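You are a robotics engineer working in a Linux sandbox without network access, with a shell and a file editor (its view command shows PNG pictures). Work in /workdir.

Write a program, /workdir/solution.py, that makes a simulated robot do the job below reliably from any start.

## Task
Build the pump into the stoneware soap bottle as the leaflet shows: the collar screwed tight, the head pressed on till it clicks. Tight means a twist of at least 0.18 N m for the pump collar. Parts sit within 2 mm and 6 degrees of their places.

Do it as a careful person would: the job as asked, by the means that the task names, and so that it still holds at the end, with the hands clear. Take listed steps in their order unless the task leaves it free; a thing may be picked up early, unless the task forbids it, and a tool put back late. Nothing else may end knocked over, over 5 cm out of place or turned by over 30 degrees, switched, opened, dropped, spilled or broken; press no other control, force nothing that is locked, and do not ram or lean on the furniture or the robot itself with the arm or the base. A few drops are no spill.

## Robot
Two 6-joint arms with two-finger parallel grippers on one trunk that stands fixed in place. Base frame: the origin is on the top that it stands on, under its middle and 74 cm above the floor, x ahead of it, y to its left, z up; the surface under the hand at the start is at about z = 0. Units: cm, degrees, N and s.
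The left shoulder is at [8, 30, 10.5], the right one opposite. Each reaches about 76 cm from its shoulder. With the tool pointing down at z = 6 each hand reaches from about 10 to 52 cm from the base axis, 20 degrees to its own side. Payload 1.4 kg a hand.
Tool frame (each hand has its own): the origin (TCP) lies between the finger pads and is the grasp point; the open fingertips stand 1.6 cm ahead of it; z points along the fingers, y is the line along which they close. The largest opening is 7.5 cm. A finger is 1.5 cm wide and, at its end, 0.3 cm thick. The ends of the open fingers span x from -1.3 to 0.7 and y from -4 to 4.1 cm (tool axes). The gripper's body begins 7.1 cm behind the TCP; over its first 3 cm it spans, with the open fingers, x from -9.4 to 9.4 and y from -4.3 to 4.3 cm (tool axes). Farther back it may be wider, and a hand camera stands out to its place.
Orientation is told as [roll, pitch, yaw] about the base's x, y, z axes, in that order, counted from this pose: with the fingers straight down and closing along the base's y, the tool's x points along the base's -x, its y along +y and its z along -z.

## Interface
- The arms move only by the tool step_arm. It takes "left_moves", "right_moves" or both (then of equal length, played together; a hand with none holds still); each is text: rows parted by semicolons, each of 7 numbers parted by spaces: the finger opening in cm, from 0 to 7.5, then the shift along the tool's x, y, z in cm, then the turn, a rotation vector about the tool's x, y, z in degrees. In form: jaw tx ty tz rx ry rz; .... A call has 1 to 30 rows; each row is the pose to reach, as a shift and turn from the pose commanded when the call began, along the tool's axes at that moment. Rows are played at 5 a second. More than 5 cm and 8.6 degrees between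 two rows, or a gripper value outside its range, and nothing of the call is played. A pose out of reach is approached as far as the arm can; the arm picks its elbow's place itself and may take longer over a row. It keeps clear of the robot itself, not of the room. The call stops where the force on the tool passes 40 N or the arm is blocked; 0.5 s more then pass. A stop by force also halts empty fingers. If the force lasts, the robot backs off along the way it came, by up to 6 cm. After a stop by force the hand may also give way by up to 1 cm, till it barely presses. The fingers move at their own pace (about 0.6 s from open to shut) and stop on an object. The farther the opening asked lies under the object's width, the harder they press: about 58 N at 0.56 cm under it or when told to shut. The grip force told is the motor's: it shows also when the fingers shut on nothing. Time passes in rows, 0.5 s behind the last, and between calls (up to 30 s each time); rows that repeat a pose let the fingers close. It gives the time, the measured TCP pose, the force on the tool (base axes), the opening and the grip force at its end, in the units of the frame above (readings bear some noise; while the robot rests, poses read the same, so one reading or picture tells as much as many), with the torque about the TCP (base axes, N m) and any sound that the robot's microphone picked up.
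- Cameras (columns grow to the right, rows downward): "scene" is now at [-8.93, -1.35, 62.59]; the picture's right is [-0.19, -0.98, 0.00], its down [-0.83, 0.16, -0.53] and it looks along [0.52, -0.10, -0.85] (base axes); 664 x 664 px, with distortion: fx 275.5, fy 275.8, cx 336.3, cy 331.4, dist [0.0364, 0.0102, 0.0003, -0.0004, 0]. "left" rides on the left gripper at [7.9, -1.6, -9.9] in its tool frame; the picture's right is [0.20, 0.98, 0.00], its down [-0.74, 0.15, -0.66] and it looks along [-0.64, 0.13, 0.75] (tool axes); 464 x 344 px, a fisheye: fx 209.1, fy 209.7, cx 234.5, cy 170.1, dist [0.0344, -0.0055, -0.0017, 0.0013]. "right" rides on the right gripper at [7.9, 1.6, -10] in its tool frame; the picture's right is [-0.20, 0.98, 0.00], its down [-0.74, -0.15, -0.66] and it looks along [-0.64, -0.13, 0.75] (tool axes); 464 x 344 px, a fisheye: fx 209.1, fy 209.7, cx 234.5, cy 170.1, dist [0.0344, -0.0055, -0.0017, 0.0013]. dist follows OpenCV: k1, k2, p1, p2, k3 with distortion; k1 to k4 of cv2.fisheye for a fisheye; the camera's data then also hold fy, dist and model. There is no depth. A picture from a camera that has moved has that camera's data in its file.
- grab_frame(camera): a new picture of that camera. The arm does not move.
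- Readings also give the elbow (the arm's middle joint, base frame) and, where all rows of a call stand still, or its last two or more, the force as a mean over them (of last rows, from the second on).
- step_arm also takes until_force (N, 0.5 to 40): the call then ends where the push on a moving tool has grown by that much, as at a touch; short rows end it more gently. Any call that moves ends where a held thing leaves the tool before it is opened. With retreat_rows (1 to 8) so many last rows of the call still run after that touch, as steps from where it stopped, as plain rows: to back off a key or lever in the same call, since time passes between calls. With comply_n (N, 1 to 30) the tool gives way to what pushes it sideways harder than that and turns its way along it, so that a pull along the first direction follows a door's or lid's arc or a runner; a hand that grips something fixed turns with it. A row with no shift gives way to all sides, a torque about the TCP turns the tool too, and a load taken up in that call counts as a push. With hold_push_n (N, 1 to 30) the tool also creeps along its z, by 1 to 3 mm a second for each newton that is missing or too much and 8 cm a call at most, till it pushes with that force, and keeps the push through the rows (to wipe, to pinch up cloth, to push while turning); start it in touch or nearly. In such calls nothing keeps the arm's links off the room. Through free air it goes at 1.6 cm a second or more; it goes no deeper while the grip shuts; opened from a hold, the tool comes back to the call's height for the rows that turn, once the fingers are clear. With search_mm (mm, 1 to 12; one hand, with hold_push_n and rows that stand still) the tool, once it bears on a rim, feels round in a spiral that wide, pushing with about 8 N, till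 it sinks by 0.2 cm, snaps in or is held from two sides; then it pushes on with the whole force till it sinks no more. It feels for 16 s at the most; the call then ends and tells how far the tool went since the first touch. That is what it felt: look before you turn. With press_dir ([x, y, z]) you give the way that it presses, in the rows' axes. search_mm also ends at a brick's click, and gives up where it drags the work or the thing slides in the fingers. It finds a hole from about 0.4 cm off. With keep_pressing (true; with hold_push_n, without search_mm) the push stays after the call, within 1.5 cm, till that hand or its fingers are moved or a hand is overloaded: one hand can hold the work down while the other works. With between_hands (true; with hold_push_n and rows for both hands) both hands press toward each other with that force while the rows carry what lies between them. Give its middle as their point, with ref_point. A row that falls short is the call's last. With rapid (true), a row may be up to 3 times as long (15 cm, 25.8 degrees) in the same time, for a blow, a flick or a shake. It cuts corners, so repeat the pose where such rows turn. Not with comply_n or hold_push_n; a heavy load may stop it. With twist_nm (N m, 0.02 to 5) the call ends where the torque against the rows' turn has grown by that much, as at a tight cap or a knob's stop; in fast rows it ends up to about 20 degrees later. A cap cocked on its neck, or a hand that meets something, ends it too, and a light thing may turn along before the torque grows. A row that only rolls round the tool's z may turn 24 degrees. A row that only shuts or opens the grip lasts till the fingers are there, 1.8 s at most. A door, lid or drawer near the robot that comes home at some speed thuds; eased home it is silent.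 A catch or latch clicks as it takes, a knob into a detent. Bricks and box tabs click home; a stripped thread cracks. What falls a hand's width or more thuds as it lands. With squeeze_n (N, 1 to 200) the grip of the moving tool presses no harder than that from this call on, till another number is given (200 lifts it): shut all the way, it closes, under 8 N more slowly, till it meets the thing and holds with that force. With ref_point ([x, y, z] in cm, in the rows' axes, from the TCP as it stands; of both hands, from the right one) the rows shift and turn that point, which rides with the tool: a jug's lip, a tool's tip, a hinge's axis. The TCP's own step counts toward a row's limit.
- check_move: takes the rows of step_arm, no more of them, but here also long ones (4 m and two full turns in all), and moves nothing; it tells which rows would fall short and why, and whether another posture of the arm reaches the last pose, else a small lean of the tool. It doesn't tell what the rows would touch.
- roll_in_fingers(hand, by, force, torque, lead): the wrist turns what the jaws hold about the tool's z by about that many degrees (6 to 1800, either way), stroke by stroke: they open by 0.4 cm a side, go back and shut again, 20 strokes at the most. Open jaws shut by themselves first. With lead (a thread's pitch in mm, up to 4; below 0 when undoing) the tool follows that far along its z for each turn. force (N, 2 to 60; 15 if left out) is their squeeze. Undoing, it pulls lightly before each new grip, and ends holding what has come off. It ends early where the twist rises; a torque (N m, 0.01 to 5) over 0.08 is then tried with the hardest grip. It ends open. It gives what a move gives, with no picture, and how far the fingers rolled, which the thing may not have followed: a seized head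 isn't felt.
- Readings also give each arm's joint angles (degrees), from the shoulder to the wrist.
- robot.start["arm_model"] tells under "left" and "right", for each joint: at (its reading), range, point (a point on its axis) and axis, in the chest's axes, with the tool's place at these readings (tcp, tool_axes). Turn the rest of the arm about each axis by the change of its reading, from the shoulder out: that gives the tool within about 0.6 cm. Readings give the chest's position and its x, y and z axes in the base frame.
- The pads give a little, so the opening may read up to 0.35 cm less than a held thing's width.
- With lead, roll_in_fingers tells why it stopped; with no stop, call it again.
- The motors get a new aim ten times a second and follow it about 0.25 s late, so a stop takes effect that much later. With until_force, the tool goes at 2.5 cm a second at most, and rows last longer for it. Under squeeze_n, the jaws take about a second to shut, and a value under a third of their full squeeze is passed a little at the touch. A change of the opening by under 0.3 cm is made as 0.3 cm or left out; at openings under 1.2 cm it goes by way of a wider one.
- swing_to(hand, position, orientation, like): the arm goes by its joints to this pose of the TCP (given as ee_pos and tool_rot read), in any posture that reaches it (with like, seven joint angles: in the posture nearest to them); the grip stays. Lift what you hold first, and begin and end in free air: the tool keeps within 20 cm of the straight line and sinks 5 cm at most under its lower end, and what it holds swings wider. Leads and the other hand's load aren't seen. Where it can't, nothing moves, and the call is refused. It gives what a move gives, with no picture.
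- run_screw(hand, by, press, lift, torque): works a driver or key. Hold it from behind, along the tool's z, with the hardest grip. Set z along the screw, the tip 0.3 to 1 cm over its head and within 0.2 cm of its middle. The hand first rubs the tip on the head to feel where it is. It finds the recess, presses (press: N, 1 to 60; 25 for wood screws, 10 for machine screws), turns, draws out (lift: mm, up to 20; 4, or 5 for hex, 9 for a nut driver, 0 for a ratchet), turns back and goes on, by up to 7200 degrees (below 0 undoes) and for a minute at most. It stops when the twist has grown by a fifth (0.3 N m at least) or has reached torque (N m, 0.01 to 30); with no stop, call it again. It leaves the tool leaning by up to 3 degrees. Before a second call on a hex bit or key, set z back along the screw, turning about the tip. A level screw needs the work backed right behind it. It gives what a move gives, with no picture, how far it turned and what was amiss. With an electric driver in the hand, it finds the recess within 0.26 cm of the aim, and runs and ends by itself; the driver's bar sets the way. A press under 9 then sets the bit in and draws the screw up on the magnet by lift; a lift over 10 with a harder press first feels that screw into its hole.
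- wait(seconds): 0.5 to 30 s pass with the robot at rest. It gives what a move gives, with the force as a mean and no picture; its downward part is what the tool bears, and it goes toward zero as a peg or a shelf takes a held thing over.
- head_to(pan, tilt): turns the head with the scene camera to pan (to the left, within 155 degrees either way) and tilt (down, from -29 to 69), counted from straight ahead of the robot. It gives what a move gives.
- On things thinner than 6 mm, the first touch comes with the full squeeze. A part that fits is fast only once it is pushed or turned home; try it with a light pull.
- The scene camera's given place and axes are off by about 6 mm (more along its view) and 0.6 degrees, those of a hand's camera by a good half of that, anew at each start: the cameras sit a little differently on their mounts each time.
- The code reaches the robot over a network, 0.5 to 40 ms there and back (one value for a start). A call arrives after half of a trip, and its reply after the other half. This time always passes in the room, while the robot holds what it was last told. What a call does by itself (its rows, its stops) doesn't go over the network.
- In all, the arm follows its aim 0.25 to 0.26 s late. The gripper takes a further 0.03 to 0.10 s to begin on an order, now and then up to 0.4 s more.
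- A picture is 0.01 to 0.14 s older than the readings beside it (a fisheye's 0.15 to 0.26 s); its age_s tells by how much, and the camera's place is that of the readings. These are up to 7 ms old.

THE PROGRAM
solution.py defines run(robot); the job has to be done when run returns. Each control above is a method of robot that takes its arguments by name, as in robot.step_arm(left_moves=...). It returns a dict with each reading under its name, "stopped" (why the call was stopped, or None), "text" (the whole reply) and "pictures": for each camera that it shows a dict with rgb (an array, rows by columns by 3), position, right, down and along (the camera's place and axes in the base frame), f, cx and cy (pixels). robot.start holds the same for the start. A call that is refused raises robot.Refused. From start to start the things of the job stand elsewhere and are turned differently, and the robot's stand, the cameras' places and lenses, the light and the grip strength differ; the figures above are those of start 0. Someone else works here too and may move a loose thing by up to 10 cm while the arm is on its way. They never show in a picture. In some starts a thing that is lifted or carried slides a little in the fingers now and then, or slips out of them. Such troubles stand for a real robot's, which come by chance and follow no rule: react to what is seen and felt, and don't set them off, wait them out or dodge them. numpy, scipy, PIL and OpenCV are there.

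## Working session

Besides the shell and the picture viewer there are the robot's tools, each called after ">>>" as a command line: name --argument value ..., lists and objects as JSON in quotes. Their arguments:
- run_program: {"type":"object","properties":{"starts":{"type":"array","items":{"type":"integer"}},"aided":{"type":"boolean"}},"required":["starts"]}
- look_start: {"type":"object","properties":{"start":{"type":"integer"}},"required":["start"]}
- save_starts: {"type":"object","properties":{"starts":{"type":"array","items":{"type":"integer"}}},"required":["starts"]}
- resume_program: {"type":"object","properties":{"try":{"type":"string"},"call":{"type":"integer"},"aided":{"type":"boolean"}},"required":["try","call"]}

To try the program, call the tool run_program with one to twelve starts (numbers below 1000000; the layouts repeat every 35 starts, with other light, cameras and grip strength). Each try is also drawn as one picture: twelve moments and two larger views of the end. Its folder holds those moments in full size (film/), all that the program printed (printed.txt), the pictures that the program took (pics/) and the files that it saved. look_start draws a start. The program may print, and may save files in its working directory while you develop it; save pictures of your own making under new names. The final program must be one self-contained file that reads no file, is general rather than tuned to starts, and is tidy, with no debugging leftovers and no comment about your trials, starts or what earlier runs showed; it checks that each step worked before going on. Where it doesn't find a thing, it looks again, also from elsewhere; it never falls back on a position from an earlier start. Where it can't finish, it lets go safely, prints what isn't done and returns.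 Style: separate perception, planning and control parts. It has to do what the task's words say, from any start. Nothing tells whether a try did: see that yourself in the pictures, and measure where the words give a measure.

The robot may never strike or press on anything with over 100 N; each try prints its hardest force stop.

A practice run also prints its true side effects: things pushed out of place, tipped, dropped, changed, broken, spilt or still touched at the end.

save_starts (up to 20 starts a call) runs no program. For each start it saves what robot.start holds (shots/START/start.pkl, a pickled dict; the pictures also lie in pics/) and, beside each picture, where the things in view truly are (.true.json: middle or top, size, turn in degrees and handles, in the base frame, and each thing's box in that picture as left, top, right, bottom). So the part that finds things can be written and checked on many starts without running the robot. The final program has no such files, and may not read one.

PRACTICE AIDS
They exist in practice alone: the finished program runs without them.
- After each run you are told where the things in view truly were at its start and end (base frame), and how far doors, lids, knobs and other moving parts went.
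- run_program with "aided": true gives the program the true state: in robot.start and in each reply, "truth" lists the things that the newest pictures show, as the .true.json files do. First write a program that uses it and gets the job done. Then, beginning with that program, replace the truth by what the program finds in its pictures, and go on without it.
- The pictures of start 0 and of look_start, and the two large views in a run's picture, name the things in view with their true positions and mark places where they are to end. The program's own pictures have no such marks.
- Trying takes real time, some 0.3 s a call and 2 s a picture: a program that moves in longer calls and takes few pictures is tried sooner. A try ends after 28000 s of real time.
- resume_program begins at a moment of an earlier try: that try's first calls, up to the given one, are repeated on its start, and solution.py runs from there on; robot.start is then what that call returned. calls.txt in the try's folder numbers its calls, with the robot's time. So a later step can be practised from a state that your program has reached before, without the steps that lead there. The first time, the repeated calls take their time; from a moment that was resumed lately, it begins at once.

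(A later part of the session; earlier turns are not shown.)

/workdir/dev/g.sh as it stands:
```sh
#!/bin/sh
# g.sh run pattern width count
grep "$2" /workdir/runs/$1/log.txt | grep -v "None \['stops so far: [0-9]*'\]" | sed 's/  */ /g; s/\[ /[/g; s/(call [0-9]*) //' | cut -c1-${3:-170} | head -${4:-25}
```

>>> run_program --starts '[303,304,306,308,311,312,313]' --aided true

```text
start 303: the program ran to its end; ended at 335 s after 208 calls; force stops 0; side effects: none; picture: runs/045_start303/film.png
truly, at the start (base frame, cm): stoneware bottle middle [40.8, 10.2, 6.4], turned 60.0 degrees; neck gasket middle [27.8, 11.4, 2.3], turned -90.0 degrees; pump barrel middle [44.4, -6.5, 2.2], turned 28.0 degrees; pump spring middle [19.7, 15.5, 2.3], turned -170.0 degrees; pump piston middle [28.9, 0.0, 3.0], turned -118.0 degrees; pump collar middle [42.2, -19.1, 1.9], turned 4.0 degrees; pump head middle [33.6, -14.0, 2.3], turned 92.0 degrees; blue work board middle [33.3, 3.9, 2.4], turned -90.0 degrees; soap pump leaflet middle [62.9, 6.8, 13.3], turned -87.0 degrees; salts carton middle [54.5, 65.5, 1.0], turned -175.0 degrees
truly, at the end (base frame, cm): stoneware bottle middle [40.8, 10.3, 6.4], turned 60.0 degrees; neck gasket middle [40.8, 10.3, 11.8], turned -84.0 degrees; pump barrel middle [40.8, 10.3, 7.6], turned 77.0 degrees; valve ball middle [40.9, 10.2, 8.8], turned -103.0 degrees; pump spring middle [19.7, 15.5, 2.3], turned -170.0 degrees; pump piston middle [28.9, 0.0, 3.0], turned -118.0 degrees; pump collar middle [42.2, -19.1, 1.9], turned 4.0 degrees; pump head middle [33.6, -13.9, 2.3], turned 92.0 degrees; blue work board middle [33.3, 3.9, 2.4], turned -90.0 degrees; soap pump leaflet middle [62.9, 6.8, 13.3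], turned -87.0 degrees; boat funnel middle [9.5, 68.5, 2.2], turned -90.0 degrees
enough
Not done: spring, piston, collar, head

start 304: the program ran to its end; ended at 364 s after 217 calls; force stops 0; side effects: none; picture: runs/045_start304/film.png
truly, at the start (base frame, cm): stoneware bottle middle [36.7, 2.7, 6.4], turned -1.0 degrees; neck gasket middle [27.5, 4.5, 2.3], turned -90.0 degrees; pump barrel middle [11.7, -3.9, 1.0], turned 64.0 degrees; valve ball middle [27.0, -11.0, 2.9], turned -90.0 degrees; pump spring middle [34.4, 15.7, 2.3], turned 64.0 degrees; pump piston middle [33.1, -10.7, 3.0], turned -91.0 degrees; pump collar middle [26.3, -26.0, 1.8], turned 10.0 degrees; pump head middle [44.4, -5.9, 2.3], turned 75.0 degrees; blue work board middle [33.0, -3.0, 2.4], turned -90.0 degrees; salts carton middle [54.5, 55.5, 1.0], turned -175.0 degrees; soap pump leaflet middle [63.3, 2.3, 13.3], turned -89.0 degrees; lavender soap middle [54.0, 63.5, 1.1], turned 175.0 degrees; nail brush middle [66.0, 55.5, 1.1], turned 170.0 degrees; gift box leaflet middle [35.1, 70.0, 13.3], turned 90.0 degrees; upper deck middle [18.5, 65.0, 1.0], turned -90.0 degrees; boat funnel middle [9.5, 58.5, 2.2], turned -90.0 degrees
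truly, at the end (base frame, cm): stoneware bottle middle [36.7, 2.7, 6.4], turned -2.0 degrees; neck gasket middle [36.7, 2.7, 11.8], turned -14.0 degrees; pump barrel middle [36.7, 2.7, 7.6], turned 0.0 degrees; valve ball middle [36.7, 2.6, 8.8], turned -166.0 degrees; pump spring middle [34.4, 15.7, 2.3], turned 64.0 degrees; pump piston middle [33.1, -10.7, 3.0], turned -91.0 degrees; pump collar middle [26.3, -26.0, 1.8], turned 10.0 degrees; pump head middle [44.4, -5.9, 2.3], turned 75.0 degrees; blue work board middle [33.0, -3.0, 2.4], turned -90.0 degrees; upper deck middle [18.5, 65.0, 1.0], turned -90.0 degrees; salts carton middle [54.5, 55.5, 1.0], turned -175.0 degrees; gift box leaflet middle [35.1, 70.0, 13.3], turned 90.0 degrees; lavender soap middle [54.0, 63.5, 1.1], turned 175.0 degrees
the barrel has slipped out of the fingers
enough
Not done: spring, piston, collar, head

start 306: the program ran to its end; ended at 334 s after 213 calls; force stops 0; side effects: none; picture: runs/045_start306/film.png
truly, at the start (base frame, cm): stoneware bottle middle [35.7, 4.3, 6.4], turned -89.0 degrees; neck gasket middle [22.3, 8.5, 2.3], turned -92.0 degrees; pump barrel middle [38.6, 12.1, 2.2], turned 133.0 degrees; valve ball middle [21.4, -7.0, 2.9], turned -92.0 degrees; pump spring middle [41.1, 0.9, 2.3], turned -61.0 degrees; pump piston middle [30.2, -6.5, 3.0], turned -171.0 degrees; pump collar middle [14.6, -9.7, 2.7], turned -56.0 degrees; pump head middle [18.3, -0.3, 2.3], turned -45.0 degrees; blue work board middle [27.6, 0.8, 2.4], turned -92.0 degrees; salts carton middle [49.5, 60.5, 1.0], turned -175.0 degrees; soap pump leaflet middle [60.5, 0.3, 13.3], turned -94.0 degrees; nail brush middle [61.0, 60.5, 1.1], turned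 170.0 degrees; lavender soap middle [49.0, 68.5, 1.1], turned 175.0 degrees
truly, at the end (base frame, cm): stoneware bottle middle [35.7, 4.3, 6.4], turned -89.0 degrees; neck gasket middle [35.7, 4.2, 11.8], turned 180.0 degrees; pump barrel middle [35.7, 4.2, 7.6], turned 75.0 degrees; valve ball middle [35.7, 4.2, 8.8], turned -176.0 degrees; pump spring middle [41.1, 0.9, 2.3], turned -61.0 degrees; pump piston middle [30.2, -6.5, 3.0], turned -171.0 degrees; pump collar middle [14.6, -9.7, 2.7], turned -56.0 degrees; pump head middle [18.3, -0.3, 2.3], turned -45.0 degrees; blue work board middle [27.6, 0.8, 2.4], turned -92.0 degrees; salts carton middle [49.5, 60.5, 1.0], turned -175.0 degrees; boat funnel middle [4.5, 63.5, 2.2], turned -90.0 degrees; upper deck middle [13.5, 70.0, 1.0], turned -90.0 degrees
enough
Not done: spring, piston, collar, head

start 308: the program ran to its end; ended at 447 s after 287 calls; force stops 0; side effects: none; picture: runs/045_start308/film.png
truly, at the start (base frame, cm): stoneware bottle middle [37.7, 3.6, 6.4], turned -97.0 degrees; neck gasket middle [27.1, 11.5, 2.3], turned -83.0 degrees; pump barrel middle [25.4, 25.7, 1.5], turned 66.0 degrees; valve ball middle [28.5, -4.0, 2.9], turned -83.0 degrees; pump spring middle [16.9, 16.8, 1.1], turned 67.0 degrees; pump piston middle [31.2, -1.3, 3.0], turned 147.0 degrees; pump collar middle [46.4, 10.9, 2.7], turned 174.0 degrees; pump head middle [38.6, -8.6, 2.3], turned 123.0 degrees; blue work board middle [33.5, 4.7, 2.4], turned -83.0 degrees; soap pump leaflet middle [62.4, 4.9, 13.3], turned -94.0 degrees; salts carton middle [54.5, 60.5, 1.0], turned -175.0 degrees; nail brush middle [66.0, 60.5, 1.1], turned 170.0 degrees; lavender soap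 middle [54.0, 68.5, 1.1], turned 175.0 degrees
truly, at the end (base frame, cm): stoneware bottle middle [37.7, 3.6, 6.4], turned -97.0 degrees; neck gasket middle [37.7, 3.6, 11.8], turned -75.0 degrees; pump barrel middle [37.8, 3.6, 7.6], turned 78.0 degrees; valve ball middle [37.8, 3.7, 8.8], turned 179.0 degrees; pump spring middle [16.9, 16.8, 1.1], turned 67.0 degrees; pump piston middle [31.2, -1.3, 3.0], turned 147.0 degrees; pump collar middle [46.4, 10.9, 2.7], turned 174.0 degrees; pump head middle [38.6, -8.6, 2.3], turned 123.0 degrees; blue work board middle [33.5, 4.7, 2.4], turned -83.0 degrees; boat funnel middle [9.5, 63.5, 2.2], turned -90.0 degrees; salts carton middle [54.5, 60.5, 1.0], turned -175.0 degrees; upper deck middle [18.5, 70.0, 1.0], turned -90.0 degrees; soap pump leaflet middle [62.4, 4.9, 13.3], turned -94.0 degrees
the barrel has slipped out of the fingers
enough
Not done: spring, piston, collar, head

start 311: the program ran to its end; ended at 336 s after 205 calls; force stops 0; side effects: none; picture: runs/045_start311/film.png
truly, at the start (base frame, cm): stoneware bottle middle [40.4, -8.0, 6.4], turned -15.0 degrees; neck gasket middle [27.5, 4.5, 2.3], turned -90.0 degrees; pump barrel middle [26.3, 17.8, 1.5], turned -118.0 degrees; valve ball middle [27.0, -11.0, 2.9], turned -90.0 degrees; pump spring middle [42.5, 18.2, 1.1], turned 114.0 degrees; pump piston middle [33.6, -10.0, 3.0], turned 128.0 degrees; pump collar middle [20.4, -8.0, 2.7], turned 120.0 degrees; pump head middle [13.7, -18.8, 1.1], turned 31.0 degrees; blue work board middle [33.0, -3.0, 2.4], turned -90.0 degrees; salts carton middle [54.5, 55.5, 1.0], turned -175.0 degrees; soap pump leaflet middle [62.4, -1.2, 13.3], turned -89.0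 degrees; lavender soap middle [54.0, 63.5, 1.1], turned 175.0 degrees; nail brush middle [66.0, 55.5, 1.1], turned 170.0 degrees; gift box leaflet middle [35.1, 70.0, 13.3], turned 90.0 degrees; upper deck middle [18.5, 65.0, 1.0], turned -90.0 degrees; boat funnel middle [9.5, 58.5, 2.2], turned -90.0 degrees
truly, at the end (base frame, cm): stoneware bottle middle [40.4, -8.0, 6.4], turned -14.0 degrees; neck gasket middle [40.5, -8.0, 11.8], turned 121.0 degrees; pump barrel middle [40.5, -8.0, 7.6], turned 136.0 degrees; pump spring middle [42.5, 18.2, 1.1], turned 114.0 degrees; pump piston middle [33.6, -10.0, 3.0], turned 128.0 degrees; pump collar middle [20.4, -8.0, 2.7], turned 120.0 degrees; pump head middle [13.7, -18.8, 1.1], turned 31.0 degrees; blue work board middle [33.0, -3.0, 2.4], turned -90.0 degrees; upper deck middle [18.5, 65.0, 1.0], turned -90.0 degrees; salts carton middle [54.5, 55.5, 1.0], turned -175.0 degrees; gift box leaflet middle [35.1, 70.0, 13.3], turned 90.0 degrees
enough
Not done: spring, piston, collar, head

start 312: the program ran to its end; ended at 321 s after 201 calls; force stops 0; side effects: none; picture: runs/045_start312/film.png
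truly, at the start (base frame, cm): stoneware bottle middle [31.1, -7.8, 6.4], turned 15.0 degrees; neck gasket middle [22.9, -1.7, 2.3], turned -89.0 degrees; pump barrel middle [24.4, 10.2, 2.2], turned 59.0 degrees; pump spring middle [12.7, 2.1, 1.1], turned -113.0 degrees; pump piston middle [24.7, -7.8, 3.0], turned 104.0 degrees; pump collar middle [42.0, -7.2, 2.7], turned 151.0 degrees; pump head middle [30.1, -21.3, 2.3], turned -23.0 degrees; salts carton middle [49.5, 50.5, 1.0], turned -175.0 degrees; blue work board middle [28.5, -9.1, 2.4], turned -89.0 degrees; soap pump leaflet middle [59.9, -10.1, 13.3], turned -97.0 degrees; nail brush middle [61.0, 50.5, 1.1], turned 170.0 degrees; lavender soap middle [49.0, 58.5, 1.1], turned 175.0 degrees; gift box leaflet middle [30.1, 65.0, 13.3], turned 90.0 degrees; balm tin middle [60.5, 58.5, 1.0], turned 90.0 degrees; upper deck middle [13.5, 60.0, 1.0], turned -90.0 degrees; teal gift box inner wall middle [56.0, 67.9, 0.2], turned to -0.0 degrees (shut 90.0, open 0.0)
truly, at the end (base frame, cm): stoneware bottle middle [31.1, -7.8, 6.4], turned 15.0 degrees; neck gasket middle [31.1, -7.8, 11.8], turned -179.0 degrees; pump barrel middle [31.0, -7.8, 7.6], turned 70.0 degrees; valve ball middle [31.1, -7.9, 8.8], turned -128.0 degrees; pump spring middle [12.7, 2.1, 1.1], turned -113.0 degrees; pump piston middle [24.7, -7.8, 3.0], turned 104.0 degrees; pump collar middle [42.0, -7.2, 2.7], turned 151.0 degrees; pump head middle [30.1, -21.3, 2.3], turned -23.0 degrees; blue work board middle [28.5, -9.1, 2.4], turned -89.0 degrees; salts carton middle [49.5, 50.5, 1.0], turned -175.0 degrees; gift box leaflet middle [30.1, 65.0, 13.3], turned 90.0 degrees; upper deck middle [13.5, 60.0, 1.0], turned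 -90.0 degrees; lavender soap middle [49.0, 58.5, 1.1], turned 175.0 degrees; soap pump leaflet middle [59.9, -10.1, 13.3], turned -97.0 degrees; nail brush middle [61.0, 50.5, 1.1], turned 170.0 degrees
truly, parts that move: teal gift box inner wall turns from 90 (shut) to 0 (open) degrees: -0 at the start, -0 to -0 on the way, -0 at the end
enough
Not done: spring, piston, collar, head

start 313: the program ran to its end; ended at 320 s after 194 calls; force stops 0; side effects: none; picture: runs/045_start313/film.png
truly, at the start (base frame, cm): stoneware bottle middle [35.4, 2.7, 6.4], turned -164.0 degrees; neck gasket middle [21.7, 9.5, 2.3], turned -92.0 degrees; pump barrel middle [25.5, 19.2, 2.3], turned 154.0 degrees; valve ball middle [20.8, -6.0, 2.9], turned -92.0 degrees; pump spring middle [15.6, 8.7, 2.3], turned 43.0 degrees; pump piston middle [31.8, 10.4, 3.0], turned -96.0 degrees; pump collar middle [37.8, -18.3, 2.7], turned -38.0 degrees; pump head middle [18.8, -22.9, 0.8], turned -14.0 degrees; blue work board middle [27.0, 1.9, 2.4], turned -92.0 degrees; soap pump leaflet middle [58.1, 1.4, 13.3], turned -91.0 degrees; salts carton middle [49.5, 60.5, 1.0], turned -175.0 degrees; nail brush middle [61.0, 60.5, 1.1], turned 170.0 degrees; lavender soap middle [49.0, 68.5, 1.1], turned 175.0 degrees
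truly, at the end (base frame, cm): stoneware bottle middle [35.4, 2.7, 6.4], turned -164.0 degrees; neck gasket middle [35.4, 2.7, 11.8], turned -43.0 degrees; pump barrel middle [35.4, 2.6, 7.6], turned 78.0 degrees; valve ball middle [35.5, 2.7, 8.8], turned -176.0 degrees; pump spring middle [15.6, 8.7, 2.3], turned 43.0 degrees; pump piston middle [31.8, 10.4, 3.0], turned -96.0 degrees; pump collar middle [37.8, -18.3, 2.7], turned -38.0 degrees; pump head middle [18.8, -22.9, 0.8], turned -14.0 degrees; blue work board middle [27.0, 1.9, 2.4], turned -92.0 degrees; salts carton middle [49.5, 60.5, 1.0], turned -175.0 degrees; soap pump leaflet middle [58.1, 1.4, 13.3], turned -91.0 degrees; upper deck middle [13.5, 70.0, 1.0], turned -90.0 degrees
enough
Not done: spring, piston, collar, head
```

```bash
cd /workdir; for s in 303 304 306 308 311 312 313; do sh dev/g.sh 045_start$s "CENTRE\|SEAT barrel" 200 6 | sed 's/tilt 0 yaw [-0-9.]* bottle \[[^]]*\] tilt 0 yaw [-0-9.]*//'; done; echo;  sh dev/g.sh 045_start304 "NOTE\|SAYS\|WAY\|handover" 200 12; sh dev/g.sh 045_start308 "NOTE\|SAYS\|WAY\|handover" 200 12
```

```text
[105 183s] CENTRE before [-0.21 -0.04 0. ] TRUE gasket origin [-0.2 0. 10.46]  [-0.17 -0.03 -0.02]
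[105 183s] CENTRE after TRUE gasket origin [-0.2 0. 10.46]  [-0.17 -0.03 -0.02]
[161 242s] SEAT barrel [0.02 -0.1 0.06] TRUE barrel origin [0. 0. 1.] 
[147 251s] CENTRE before [-0.02 0.28 0. ] TRUE gasket origin [0. 0.2 10.46]  [-0.03 0.19 -0.03]
[147 251s] CENTRE after TRUE gasket origin [0. 0.2 10.46]  [-0.03 0.19 -0.03]
[165 268s] SEAT barrel [0.03 -0.09 0.14] TRUE barrel origin [0. 0. 1.] 
[109 189s] CENTRE before [-0.06 -0.37 0. ] TRUE gasket origin [-0.1 -0.4 10.46]  [-0.1 -0.39 -0.05]
[142 223s] CENTRE after TRUE gasket origin [0. 0. 10.46]  [-0.06 0.07 -0.03]
[160 239s] SEAT barrel [0.01 -0.05 0.06] TRUE barrel origin [0. -0.1 1. ] 
[166 277s] CENTRE before [-0.36 0.11 0. ] TRUE gasket origin [-0.4 0.1 10.46]  [-0.39 0.07 -0.04]
[220 338s] CENTRE after TRUE gasket origin [0.1 0. 10.46]  [0.01 -0.05 -0.04]
[240 356s] SEAT barrel [0.05 -0.07 0.24] TRUE barrel origin [0.1 0. 1. ] 
[111 200s] CENTRE before [-0.16 -0.23 0. ] TRUE gasket origin [0. -0.2 10.46]  [-0.01 -0.24 -0.03]
[133 223s] CENTRE after TRUE gasket origin [0. 0.1 10.46]  [-0.05 0.11 -0.04]
[161 251s] SEAT barrel [0.03 -0.03 0.15] TRUE barrel origin [0. 0. 1.] 
[116 201s] CENTRE before [-0.03 -0.22 0. ] TRUE gasket origin [-0.1 -0.3 10.46]  [-0.08 -0.23 -0.02]
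[139 223s] CENTRE after TRUE gasket origin [0. 0. 10.46]  [0.03 -0.01 -0.06]
[153 235s] SEAT barrel [0.02 -0.07 0.12] TRUE barrel origin [0. -0.1 1. ] 
[119 200s] CENTRE before [-0.05 0.2 0. ] TRUE gasket origin [-0.1 0.1 10.46]  [-0.08 0.1 -0.04]
[119 200s] CENTRE after TRUE gasket origin [-0.1 0.1 10.46]  [-0.08 0.1 -0.04]
[144 228s] SEAT barrel [0.02 -0.06 0.1 ] TRUE barrel origin [0. 0. 1.] 

[39 66s] WAY gasket cost 0.2 left 1 lean 15 open 4.22 cpu 25
[87 143s] WAY barrel cost 4.5 right spare lean 120 open 3.4400000000000004 cpu 36
[96 168s] NOTE step_arm stopped in row 7 (right hand): the held thing left the tool; the commanded pose is now the measured one ['stopped in row 7 (right hand): the held thing left the tool; the comma
[96 168s] SAYS the barrel has slipped out of the fingers
[115 199s] WAY barrel cost 1.3 right 0 lean 75 open 4.2 cpu 43
[170 280s] WAY ball cost 0.3 left 0 lean 23 open 2.5 cpu 54
[211 351s] SAYS enough
[217 364s] SAYS Not done: spring, piston, collar, head
[42 84s] WAY gasket cost 0.2 left 1 lean 15 open 4.22 cpu 23
[81 145s] WAY barrel cost 4.3 left spare lean 90 open 3.4400000000000004 cpu 33
[92 163s] handover 0.67 [36.22 9.54 13.13]
[94 166s] NOTE step_arm stopped in row 6 (left hand): the held thing left the tool; the commanded pose is now the measured one ['stopped in row 6 (left hand): the held thing left the tool; the command
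[94 166s] SAYS the barrel has slipped out of the fingers
[112 192s] WAY barrel cost 4.9 left spare lean 90 open 3.4400000000000004 cpu 42
[122 210s] handover 0.69 [40.39 17.74 16.98]
[245 367s] WAY ball cost 0.3 left 0 lean 23 open 2.5 cpu 69
[281 432s] SAYS enough
[287 447s] SAYS Not done: spring, piston, collar, head
```

```bash
cd /workdir && cat src/10_geometry.py src/20_shapes.py; sed -n 1,44p src/31_kinds.py
```

```text
import copy
import itertools
from collections import namedtuple

import cv2
import numpy as np
from scipy.linalg import block_diag
from scipy.spatial import ConvexHull
from scipy.spatial.distance import cdist
from scipy.spatial.transform import Rotation

# ======================================================================================
# GEOMETRY: rigid poses (4 x 4 matrices) and the kinematics of the arms
# ======================================================================================

RAD = np.pi / 180
UP = np.array([0.0, 0.0, 1.0])
SIDE = {"left": 1, "right": -1}
OTHER = {"left": "right", "right": "left"}


def unit(v):
    v = np.asarray(v, float)
    return v / (np.linalg.norm(v, axis=-1, keepdims=True) + 1e-12)


def rot(vector):
    """Rotation matrix of a rotation vector in degrees."""
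    return cv2.Rodrigues(np.asarray(vector, float) * RAD)[0]


def rotvec(matrix):
    """Rotation vector, in degrees, of a rotation matrix."""
    m = matrix
    v = np.array([m[2, 1] - m[1, 2], m[0, 2] - m[2, 0], m[1, 0] - m[0, 1]]) / 2
    sine, cosine = np.linalg.norm(v), (np.trace(m[:3, :3]) - 1) / 2
    if sine < 1e-6 and cosine < 0:
        return cv2.Rodrigues(np.ascontiguousarray(m[:3, :3]))[0].ravel() / RAD
    return v * np.arctan2(sine, cosine) / max(sine, 1e-12) / RAD


def rot_x(angle):
    c, s = np.cos(angle * RAD), np.sin(angle * RAD)
    return np.array([[1, 0, 0], [0, c, -s], [0, s, c]])


def rot_y(angle):
    c, s = np.cos(angle * RAD), np.sin(angle * RAD)
    return np.array([[c, 0, s], [0, 1, 0], [-s, 0, c]])


def rot_z(angle):
    c, s = np.cos(angle * RAD), np.sin(angle * RAD)
    return np.array([[c, -s, 0], [s, c, 0], [0, 0, 1]])


CIRCLE = np.array([rot_z(turn)[:, 0] for turn in range(0, 360, 15)])


def angle_between(a, b):
    return np.arccos(np.clip(unit(a) @ unit(b), -1, 1)) / RAD


def rot_between(a, b):
    """The smallest rotation that takes direction a to direction b."""
    axis = np.cross(a, b)
    if np.linalg.norm(axis) < 1e-9:
        axis = np.cross(a, [0.6, 0.8, 0.0] if abs(unit(a)[2]) > 0.5 else UP)
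    return rot(unit(axis) * angle_between(a, b))


def heading(v):
    return np.arctan2(v[1], v[0]) / RAD


def wrap(angle):
    return (angle + 180) % 360 - 180


def pose(position=(0, 0, 0), rotation=None):
    t = np.eye(4)
    t[:3, 3] = position
    if rotation is not None:
        t[:3, :3] = rotation
    return t


def inverse(t):
    return pose(-t[:3, :3].T @ t[:3, 3], t[:3, :3].T)


def apply(t, points):
    return np.asarray(points, float) @ t[:3, :3].T + t[:3, 3]


def shifted(t, shift):
    return pose(t[:3, 3] + shift, t[:3, :3])


def turned(t, rotation, about):
    return pose(about + rotation @ (t[:3, 3] - about), rotation @ t[:3, :3])


def moved(t, twist):
    """t shifted by twist[:3] and turned about its own origin by twist[3:], in base axes."""
    return pose(t[:3, 3] + twist[:3], rot(twist[3:]) @ t[:3, :3])


def difference(a, b):
    """The twist that moves pose b to pose a."""
    return np.r_[a[:3, 3] - b[:3, 3], rotvec(a[:3, :3] @ b[:3, :3].T)]


def twists_about(axes, points, origin):
    """Twists at origin (as columns) of turns by one degree about these lines."""
    return np.hstack([np.cross(axes, origin - points) * RAD, axes]).T


JOINT_LOW = np.array([-148.0, -88, -66, -88, -88, -118])  # short of a straight elbow, which could flip over
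JOINT_HIGH = np.array([148.0, 118, 85, 88, 88, 118])
STRETCHED = -48  # the elbow opens further than this only where it has to
TOOL_DOWN = np.diag([-1.0, 1.0, -1.0])
FLANGE_TO_TOOL = np.array([[0.0, 0, 1], [0, 1, 0], [-1, 0, 0]])
UPPER_ARM, FOREARM, WRIST = 26.4, np.array([24.5, 0, 6.0]), 7.4
WRIST_TO_TCP = np.array([4.4, 0, 16.63])


def shoulder(hand):
    return np.array([6.0, 30.0 * SIDE[hand], 10.5])


def chain(hand, q):
    """Points on the joints' axes, those axes, and the tool's pose."""
    r0 = rot_z(q[0])
    r1, r2, r3 = (r0 @ rot_y(a) for a in np.cumsum(q[1:4]))
    r4 = r3 @ rot_z(q[4])
    tool = r4 @ rot_x(q[5]) @ FLANGE_TO_TOOL
    points = shoulder(hand) + np.cumsum(
        [np.zeros(3), r0[:, 0] * 2, r1[:, 2] * UPPER_ARM, r2 @ FOREARM, r3[:, 0] * WRIST, np.zeros(3)], axis=0)
    axes = np.array([UP, r0[:, 1], r0[:, 1], r0[:, 1], r3[:, 2], r4[:, 0]])
    return points, axes, pose(points[5] + tool @ WRIST_TO_TCP, tool)


def forward(hand, q):
    return chain(hand, q)[2]


def backward(hand, t):
    """Joint angles of a tool pose (elbow up), or None beyond the arm's length."""
    wrist = t[:3, 3] - t[:3, :3] @ WRIST_TO_TCP - shoulder(hand)
    yaw = heading(wrist)
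    m = rot_z(-yaw) @ t[:3, :3] @ FLANGE_TO_TOOL.T
    pitch = np.arctan2(-m[2, 0], m[0, 0])
    out = np.hypot(wrist[0], wrist[1]) - 2 - WRIST * np.cos(pitch)
    up = wrist[2] + WRIST * np.sin(pitch)
    fore = np.hypot(FOREARM[0], FOREARM[2])
    cosine = (out ** 2 + up ** 2 - UPPER_ARM ** 2 - fore ** 2) / (2 * UPPER_ARM * fore)
    if abs(cosine) > 1:
        return None
    bend = np.arccos(cosine)
    lift = np.arctan2(out, up) - np.arctan2(fore * np.sin(bend), UPPER_ARM + fore * cosine)
    elbow = bend - np.arctan2(FOREARM[0], FOREARM[2])
    return np.array([yaw * RAD, lift, elbow, pitch - lift - elbow, np.arcsin(np.clip(m[1, 0], -1, 1)),
                     np.arctan2(-m[1, 2], m[1, 1])]) / RAD


def joint_margin(q):
    return -99.0 if q is None else min((q - JOINT_LOW).min(), (JOINT_HIGH - q).min())


def sweep(change):
    """About how many cm the hand travels, at most, when its joints change by so many degrees."""
    return np.abs(change) @ [45, 45, 40, 26, 19, 12] * RAD


def tool_axes(azimuth, lean):
    """Tool pointing down with its back (-x) towards azimuth; a positive lean swings the
    fingers that way and the camera under the hand, a negative one the camera over it."""
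    return rot_z(azimuth) @ rot_y(-lean) @ TOOL_DOWN


# ======================================================================================
# MODELS: the shapes of the things and of the gripper
# ======================================================================================


class Lathe:
    """A solid of revolution about the z axis of `frame`. The profile lists (radius, height)
    corners, going out along the bottom, up the outside and back in along the top. The corners
    numbered in `creases` show as an edge even where both their faces are seen."""

    CELL, BORDER = 0.02, 0.6

    def __init__(self, profile, frame=None, creases=()):
        self.frame, self.creases = np.eye(4) if frame is None else frame, creases
        self.corners = np.array(profile, float)
        along = unit(np.roll(self.corners, -1, 0) - self.corners)
        self.faces = np.stack([along[:, 1], -along[:, 0]], 1)
        self.low = np.array([0, self.corners[:, 1].min() - self.BORDER])
        self.high = self.corners.max(0) + self.BORDER
        width, height = ((self.high - self.low) / self.CELL).astype(int) + 2
        inside = np.zeros((height, width), np.uint8)
        cv2.fillPoly(inside, [np.round((self.corners - self.low) / self.CELL).astype(np.int32)], 1)
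        self.table = self.CELL * (cv2.distanceTransform(1 - inside, cv2.DIST_L2, 5)
                                  - cv2.distanceTransform(inside, cv2.DIST_L2, 5) + inside)

    def distance(self, points):
        p = apply(inverse(self.frame), points)
        flat = np.stack([np.hypot(p[..., 0], p[..., 1]), p[..., 2]], -1)
        near = np.clip(flat, self.low, self.high)
        cell = np.round((near - self.low) / self.CELL).astype(int)
        return self.table[cell[..., 1], cell[..., 0]] + np.linalg.norm(flat - near, axis=-1)

    def shell(self):
        """Points spread over the surface."""
        rings = [start + share * (end - start) for start, end in zip(self.corners, np.roll(self.corners, -1, 0))
                 for share in np.arange(0, 1, 1 / (1 + int(np.linalg.norm(end - start) / 1.2)))]
        points = np.vstack([[rot_z(turn)[:, 0] * r + UP * z for turn in np.arange(0, 360, 90 / (1 + int(r * 2)))]
                            for r, z in rings])
        return apply(self.frame, points[np.unique((points / 0.3).round(), axis=0, return_index=True)[1]])

    def outline(self, eye, step):
        """Points where the solid ends as seen from eye, and the outward normals there."""
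        eye = apply(inverse(self.frame), eye)
        reach, towards = np.hypot(eye[0], eye[1]) + 1e-9, np.arctan2(eye[1], eye[0])
        rows = [np.zeros((0, 5))]
        for i, (r, z) in enumerate(self.corners):
            before, after = self.faces[i - 1], self.faces[i]
            if r > 0 and before[0] * after[1] > before[1] * after[0]:
                turn = np.linspace(-np.pi, np.pi, max(8, int(2 * np.pi * r / step)), endpoint=False)
                view = np.stack([reach * np.cos(turn) - r, np.full_like(turn, eye[2] - z)], 1)
                a, b = view @ before, view @ after
                normal = unit(np.sign(a)[:, None] * (a[:, None] * after - b[:, None] * before))
                shown = (a * b < 0) | (np.minimum(a, b) > 0) & (i in self.creases)
                rows.append(np.column_stack([np.tile([r, z], (len(turn), 1)), normal, turn])[shown])
            end = self.corners[(i + 1) % len(self.corners)]
            if after[0] > 0.05:
                cosine = (after[0] * r + after[1] * (z - eye[2])) / (after[0] * reach)
                count = int(np.linalg.norm(end - [r, z]) / step + 0.5)
                if abs(cosine) < 1 and count:
                    line = [r, z] + (np.arange(count)[:, None] + 0.5) / count * (end - [r, z])
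                    rows += [np.column_stack([line, np.tile([*after, side * np.arccos(cosine)], (count, 1))])
                             for side in (-1, 1)]
        r, z, out, up, turn = np.vstack(rows).T
        c, s = np.cos(turn + towards), np.sin(turn + towards)
        return (apply(self.frame, np.stack([r * c, r * s, z], 1)),
                np.stack([out * c, out * s, up], 1) @ self.frame[:3, :3].T)


class Hull:
    """The convex solid round some corners."""

    def __init__(self, corners):
        self.corners = np.array(corners, float)
        hull = ConvexHull(self.corners)
        self.planes = np.unique(hull.equations.round(6), axis=0)
        self.edges = [(self.corners[np.delete(hull.simplices[i], k)], hull.equations[[i, j]])
                      for i, row in enumerate(hull.neighbors) for k, j in enumerate(row) if i < j]

    def distance(self, points):
        return (points @ self.planes[:, :3].T + self.planes[:, 3]).max(-1)

    def shell(self):
        return self.corners

    def hides(self, eye, points, swell):
        start = self.planes[:, :3] @ eye + self.planes[:, 3] - swell
        rate = (points - eye) @ self.planes[:, :3].T + 1e-9
        cut = -start / rate
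        return np.where(rate < 0, cut, 0).max(-1) < np.where(rate > 0, cut, 1).min(-1)

    def outline(self, eye, step):
        points, normals = [np.zeros((0, 3))], [np.zeros((0, 3))]
        for (start, end), planes in self.edges:
            a, b = planes[:, :3] @ eye + planes[:, 3]
            if a * b < 0:
                count = max(1, int(np.linalg.norm(end - start) / step))
                points.append(start + (np.arange(count)[:, None] + 0.5) / count * (end - start))
                normals.append(np.tile(unit(abs(b) * planes[0, :3] + abs(a) * planes[1, :3]), (count, 1)))
        return np.vstack(points), np.vstack(normals)


def loft(*sections):
    """The hull of rectangles, each given as (z, low x, high x, low y, high y)."""
    return Hull([(x, y, z) for z, x0, x1, y0, y1 in sections for x in (x0, x1) for y in (y0, y1)])


BOARD_HALF, BOARD_TOP, BOARD_BEVEL = np.array([14.0, 20.0]), 1.2, 0.3


class Slab:
    """The work board: x across its depth, y along its width, with rounded edges."""

    def distance(self, points):
        d = np.abs(points - UP * BOARD_TOP / 2) - [*BOARD_HALF, BOARD_TOP / 2] + BOARD_BEVEL
        return np.linalg.norm(np.maximum(d, 0), axis=-1) + np.minimum(d.max(-1), 0) - BOARD_BEVEL

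    def shell(self):
        return np.array([[*-BOARD_HALF, 0], [*BOARD_HALF, BOARD_TOP]])

    def outline(self, eye, step):
        points, normals = [], []
        for axis, sign in ((0, 1), (0, -1), (1, 1), (1, -1)):
            out, along = np.eye(3)[axis] * sign, np.eye(3)[1 - axis]
            spine = out * (BOARD_HALF[axis] - BOARD_BEVEL) + UP * (BOARD_TOP - BOARD_BEVEL)
            if eye @ out > BOARD_HALF[axis]:
                spine[2] = BOARD_BEVEL - 0.08
            normal = unit(np.cross(along, eye - spine))
            normal *= np.sign(normal @ out)
            run = np.arange(1 - BOARD_HALF[1 - axis], BOARD_HALF[1 - axis] - 0.9, max(step, 0.6))
            points.append(spine + BOARD_BEVEL * normal + run[:, None] * along)
            normals.append(np.tile(normal, (len(run), 1)))
        return np.vstack(points), np.vstack(normals)


def rod(start, end, radius, count):
    """Spheres (x, y, z, radius) along a line."""
    return np.column_stack([np.linspace(start, end, count), np.full(count, radius)])


def finger_spheres():
    rows = []
    for z, back in ((1.45, -0.7), (1.05, -1.1), (0.6, -1.55), (0.1, -2.0), (-0.5, -2.6), (-1.2, -3.3),
                    (-2.0, -4.1), (-2.9, -5.1), (-3.9, -7.0), (-5.2, -9.7)):
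        r = np.interp(z, [-4.5, -1.0, 1.4], [1.05, 0.36, 0.15])
        rows.append(rod([back + r, r, z], [0.68 - r, r, z], r, int((0.68 - back) / max(0.45, 1.3 * r)) + 1))
    return np.vstack(rows)


FINGER_SPHERES = finger_spheres()
FINGER_TIP = [(1.38, -0.43, 0.65, 0, 0.29), (-1.0, -2.56, 0.65, 0.05, 0.69)]
FINGER_ROOT = [(-1.0, -2.56, 0.65, 0.05, 0.69), (-4.0, -5.25, 0.65, 0.26, 1.87)]
FINGER_HULLS = [loft(*FINGER_TIP), loft(*FINGER_ROOT, (-5.7, -9.5, 0.65, 0.3, 2.25))]
FOREARM_RADII = [4.2, 5.4, 5.8, 5.8, 5.6, 5.0, 4.2]
PALM_HULL = loft((-5.5, -9.7, 0.7, -4.6, 4.6), (-8.6, -9.7, 0.7, -4.6, 4.6))


def gripper_spheres(hand, gap):
    finger = FINGER_SPHERES + [0, gap / 2, 0, 0]
    wide = max(4.4, gap / 2 + 2.3) - 1.5
    camera = [7.9, -1.6 * SIDE[hand], -10.7]
    return np.vstack([finger, finger * [1, -1, 1, 1], rod([-4.4, 0, -9.5], [-4.4, 0, -18], 3.1, 4),
                      *[rod([x, -wide, -6.9], [x, wide, -6.9], 1.9, 4) for x in (-8, -5.7, -3.4, -1.1)],
                      rod([0, 0, -11.6], camera, 0.8, 6), [[*camera, 1.7]]])


class Figure:
    """An arm as it stands at joint angles q, as spheres; `load` adds spheres in the tool's frame."""

    def __init__(self, hand, base, q, gap, load=None):
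        points, axes, tool = chain(hand, q)
        points, axes = apply(base, points), axes @ base[:3, :3].T
        self.tool, self.gap = base @ tool, gap
        hand_part = gripper_spheres(hand, gap)
        if load is not None:
            hand_part = np.vstack([load, hand_part])
        hand_part[:, :3] = apply(self.tool, hand_part[:, :3])
        self.links = np.vstack([rod(points[4] + axes[4] * 3.5, points[4] + axes[4] * 6.5, 3.5, 2),
                                rod(points[2], points[3], FOREARM_RADII, 7), rod(points[3], points[4], 3.6, 3)[1:]])
        self.spheres = np.vstack([hand_part, self.links])
        self.upper_arm = rod(points[1], points[2], 5.0, 6)

    def hides(self, eye, points, margin=0.0):
        local_eye, local = apply(inverse(self.tool), eye), apply(inverse(self.tool), points)
        swell = margin * np.linalg.norm(local_eye)
        hidden = PALM_HULL.hides(local_eye, local, 0.1 + swell)
        for flip in ([1, 1, 1], [1, -1, 1]):
            for hull in FINGER_HULLS:
                hidden |= hull.hides(local_eye * flip - [0, self.gap / 2, 0],
                                     local * flip - [0, self.gap / 2, 0], 0.06 + swell)
        bulky = np.vstack([self.spheres[self.spheres[:, 3] > 2], self.spheres[-12:-11], self.upper_arm])
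        bulky = bulky[np.linalg.norm(bulky[:, :3] - eye, axis=1) > bulky[:, 3] + 0.5]
        ahead = unit(points - eye) @ (bulky[:, :3] - eye).T
        crossed = (((bulky[:, :3] - eye) ** 2).sum(1) - ahead ** 2 < (bulky[:, 3] + swell) ** 2) & (ahead > 0)
        return hidden | (crossed & (ahead < np.linalg.norm(points - eye, axis=-1, keepdims=True))).any(-1)


def soft(value, width):
    """0 well below zero, 1 well above it."""
    return 0.5 + 0.5 * np.tanh(value / width)


def blueness(rgb):
    return np.log((rgb[..., 2] + 8) / (rgb[..., 0] + 8))


def any_borders(inner, outer):
    return 1.0


def board_borders(inner, outer):
    return (soft(blueness(inner) + 0.03, 0.06) * soft(-0.08 - blueness(outer), 0.06)
            * soft(blueness(inner) - blueness(outer) - 0.25, 0.08)
            * soft(np.minimum(inner.max(-1), outer.max(-1)) - 50, 10))


def black_borders(inner, outer):
    return soft(outer.max(-1) / (inner.max(-1) + 10) - 1.35, 0.15) * soft(120 - inner.max(-1), 15)


def white_borders(inner, outer):
    return soft(0.3 - np.abs(blueness(inner) + 0.05), 0.05) * soft(inner.max(-1) - 30, 12)


def blue_borders(inner, outer):
    return soft(blueness(inner) - 0.45, 0.1) * soft(blueness(inner) - blueness(outer) - 0.15, 0.08)


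def brass_borders(inner, outer):
    return soft(-0.1 - blueness(inner), 0.1) * soft(blueness(outer) - blueness(inner), 0.15)


def wood_borders(inner, outer):
    return soft(-0.25 - blueness(inner), 0.08) * soft(blueness(outer) - blueness(inner) - 0.2, 0.1)


class Kind:
    """What is known of a thing: its solids, and how its edges look."""
```

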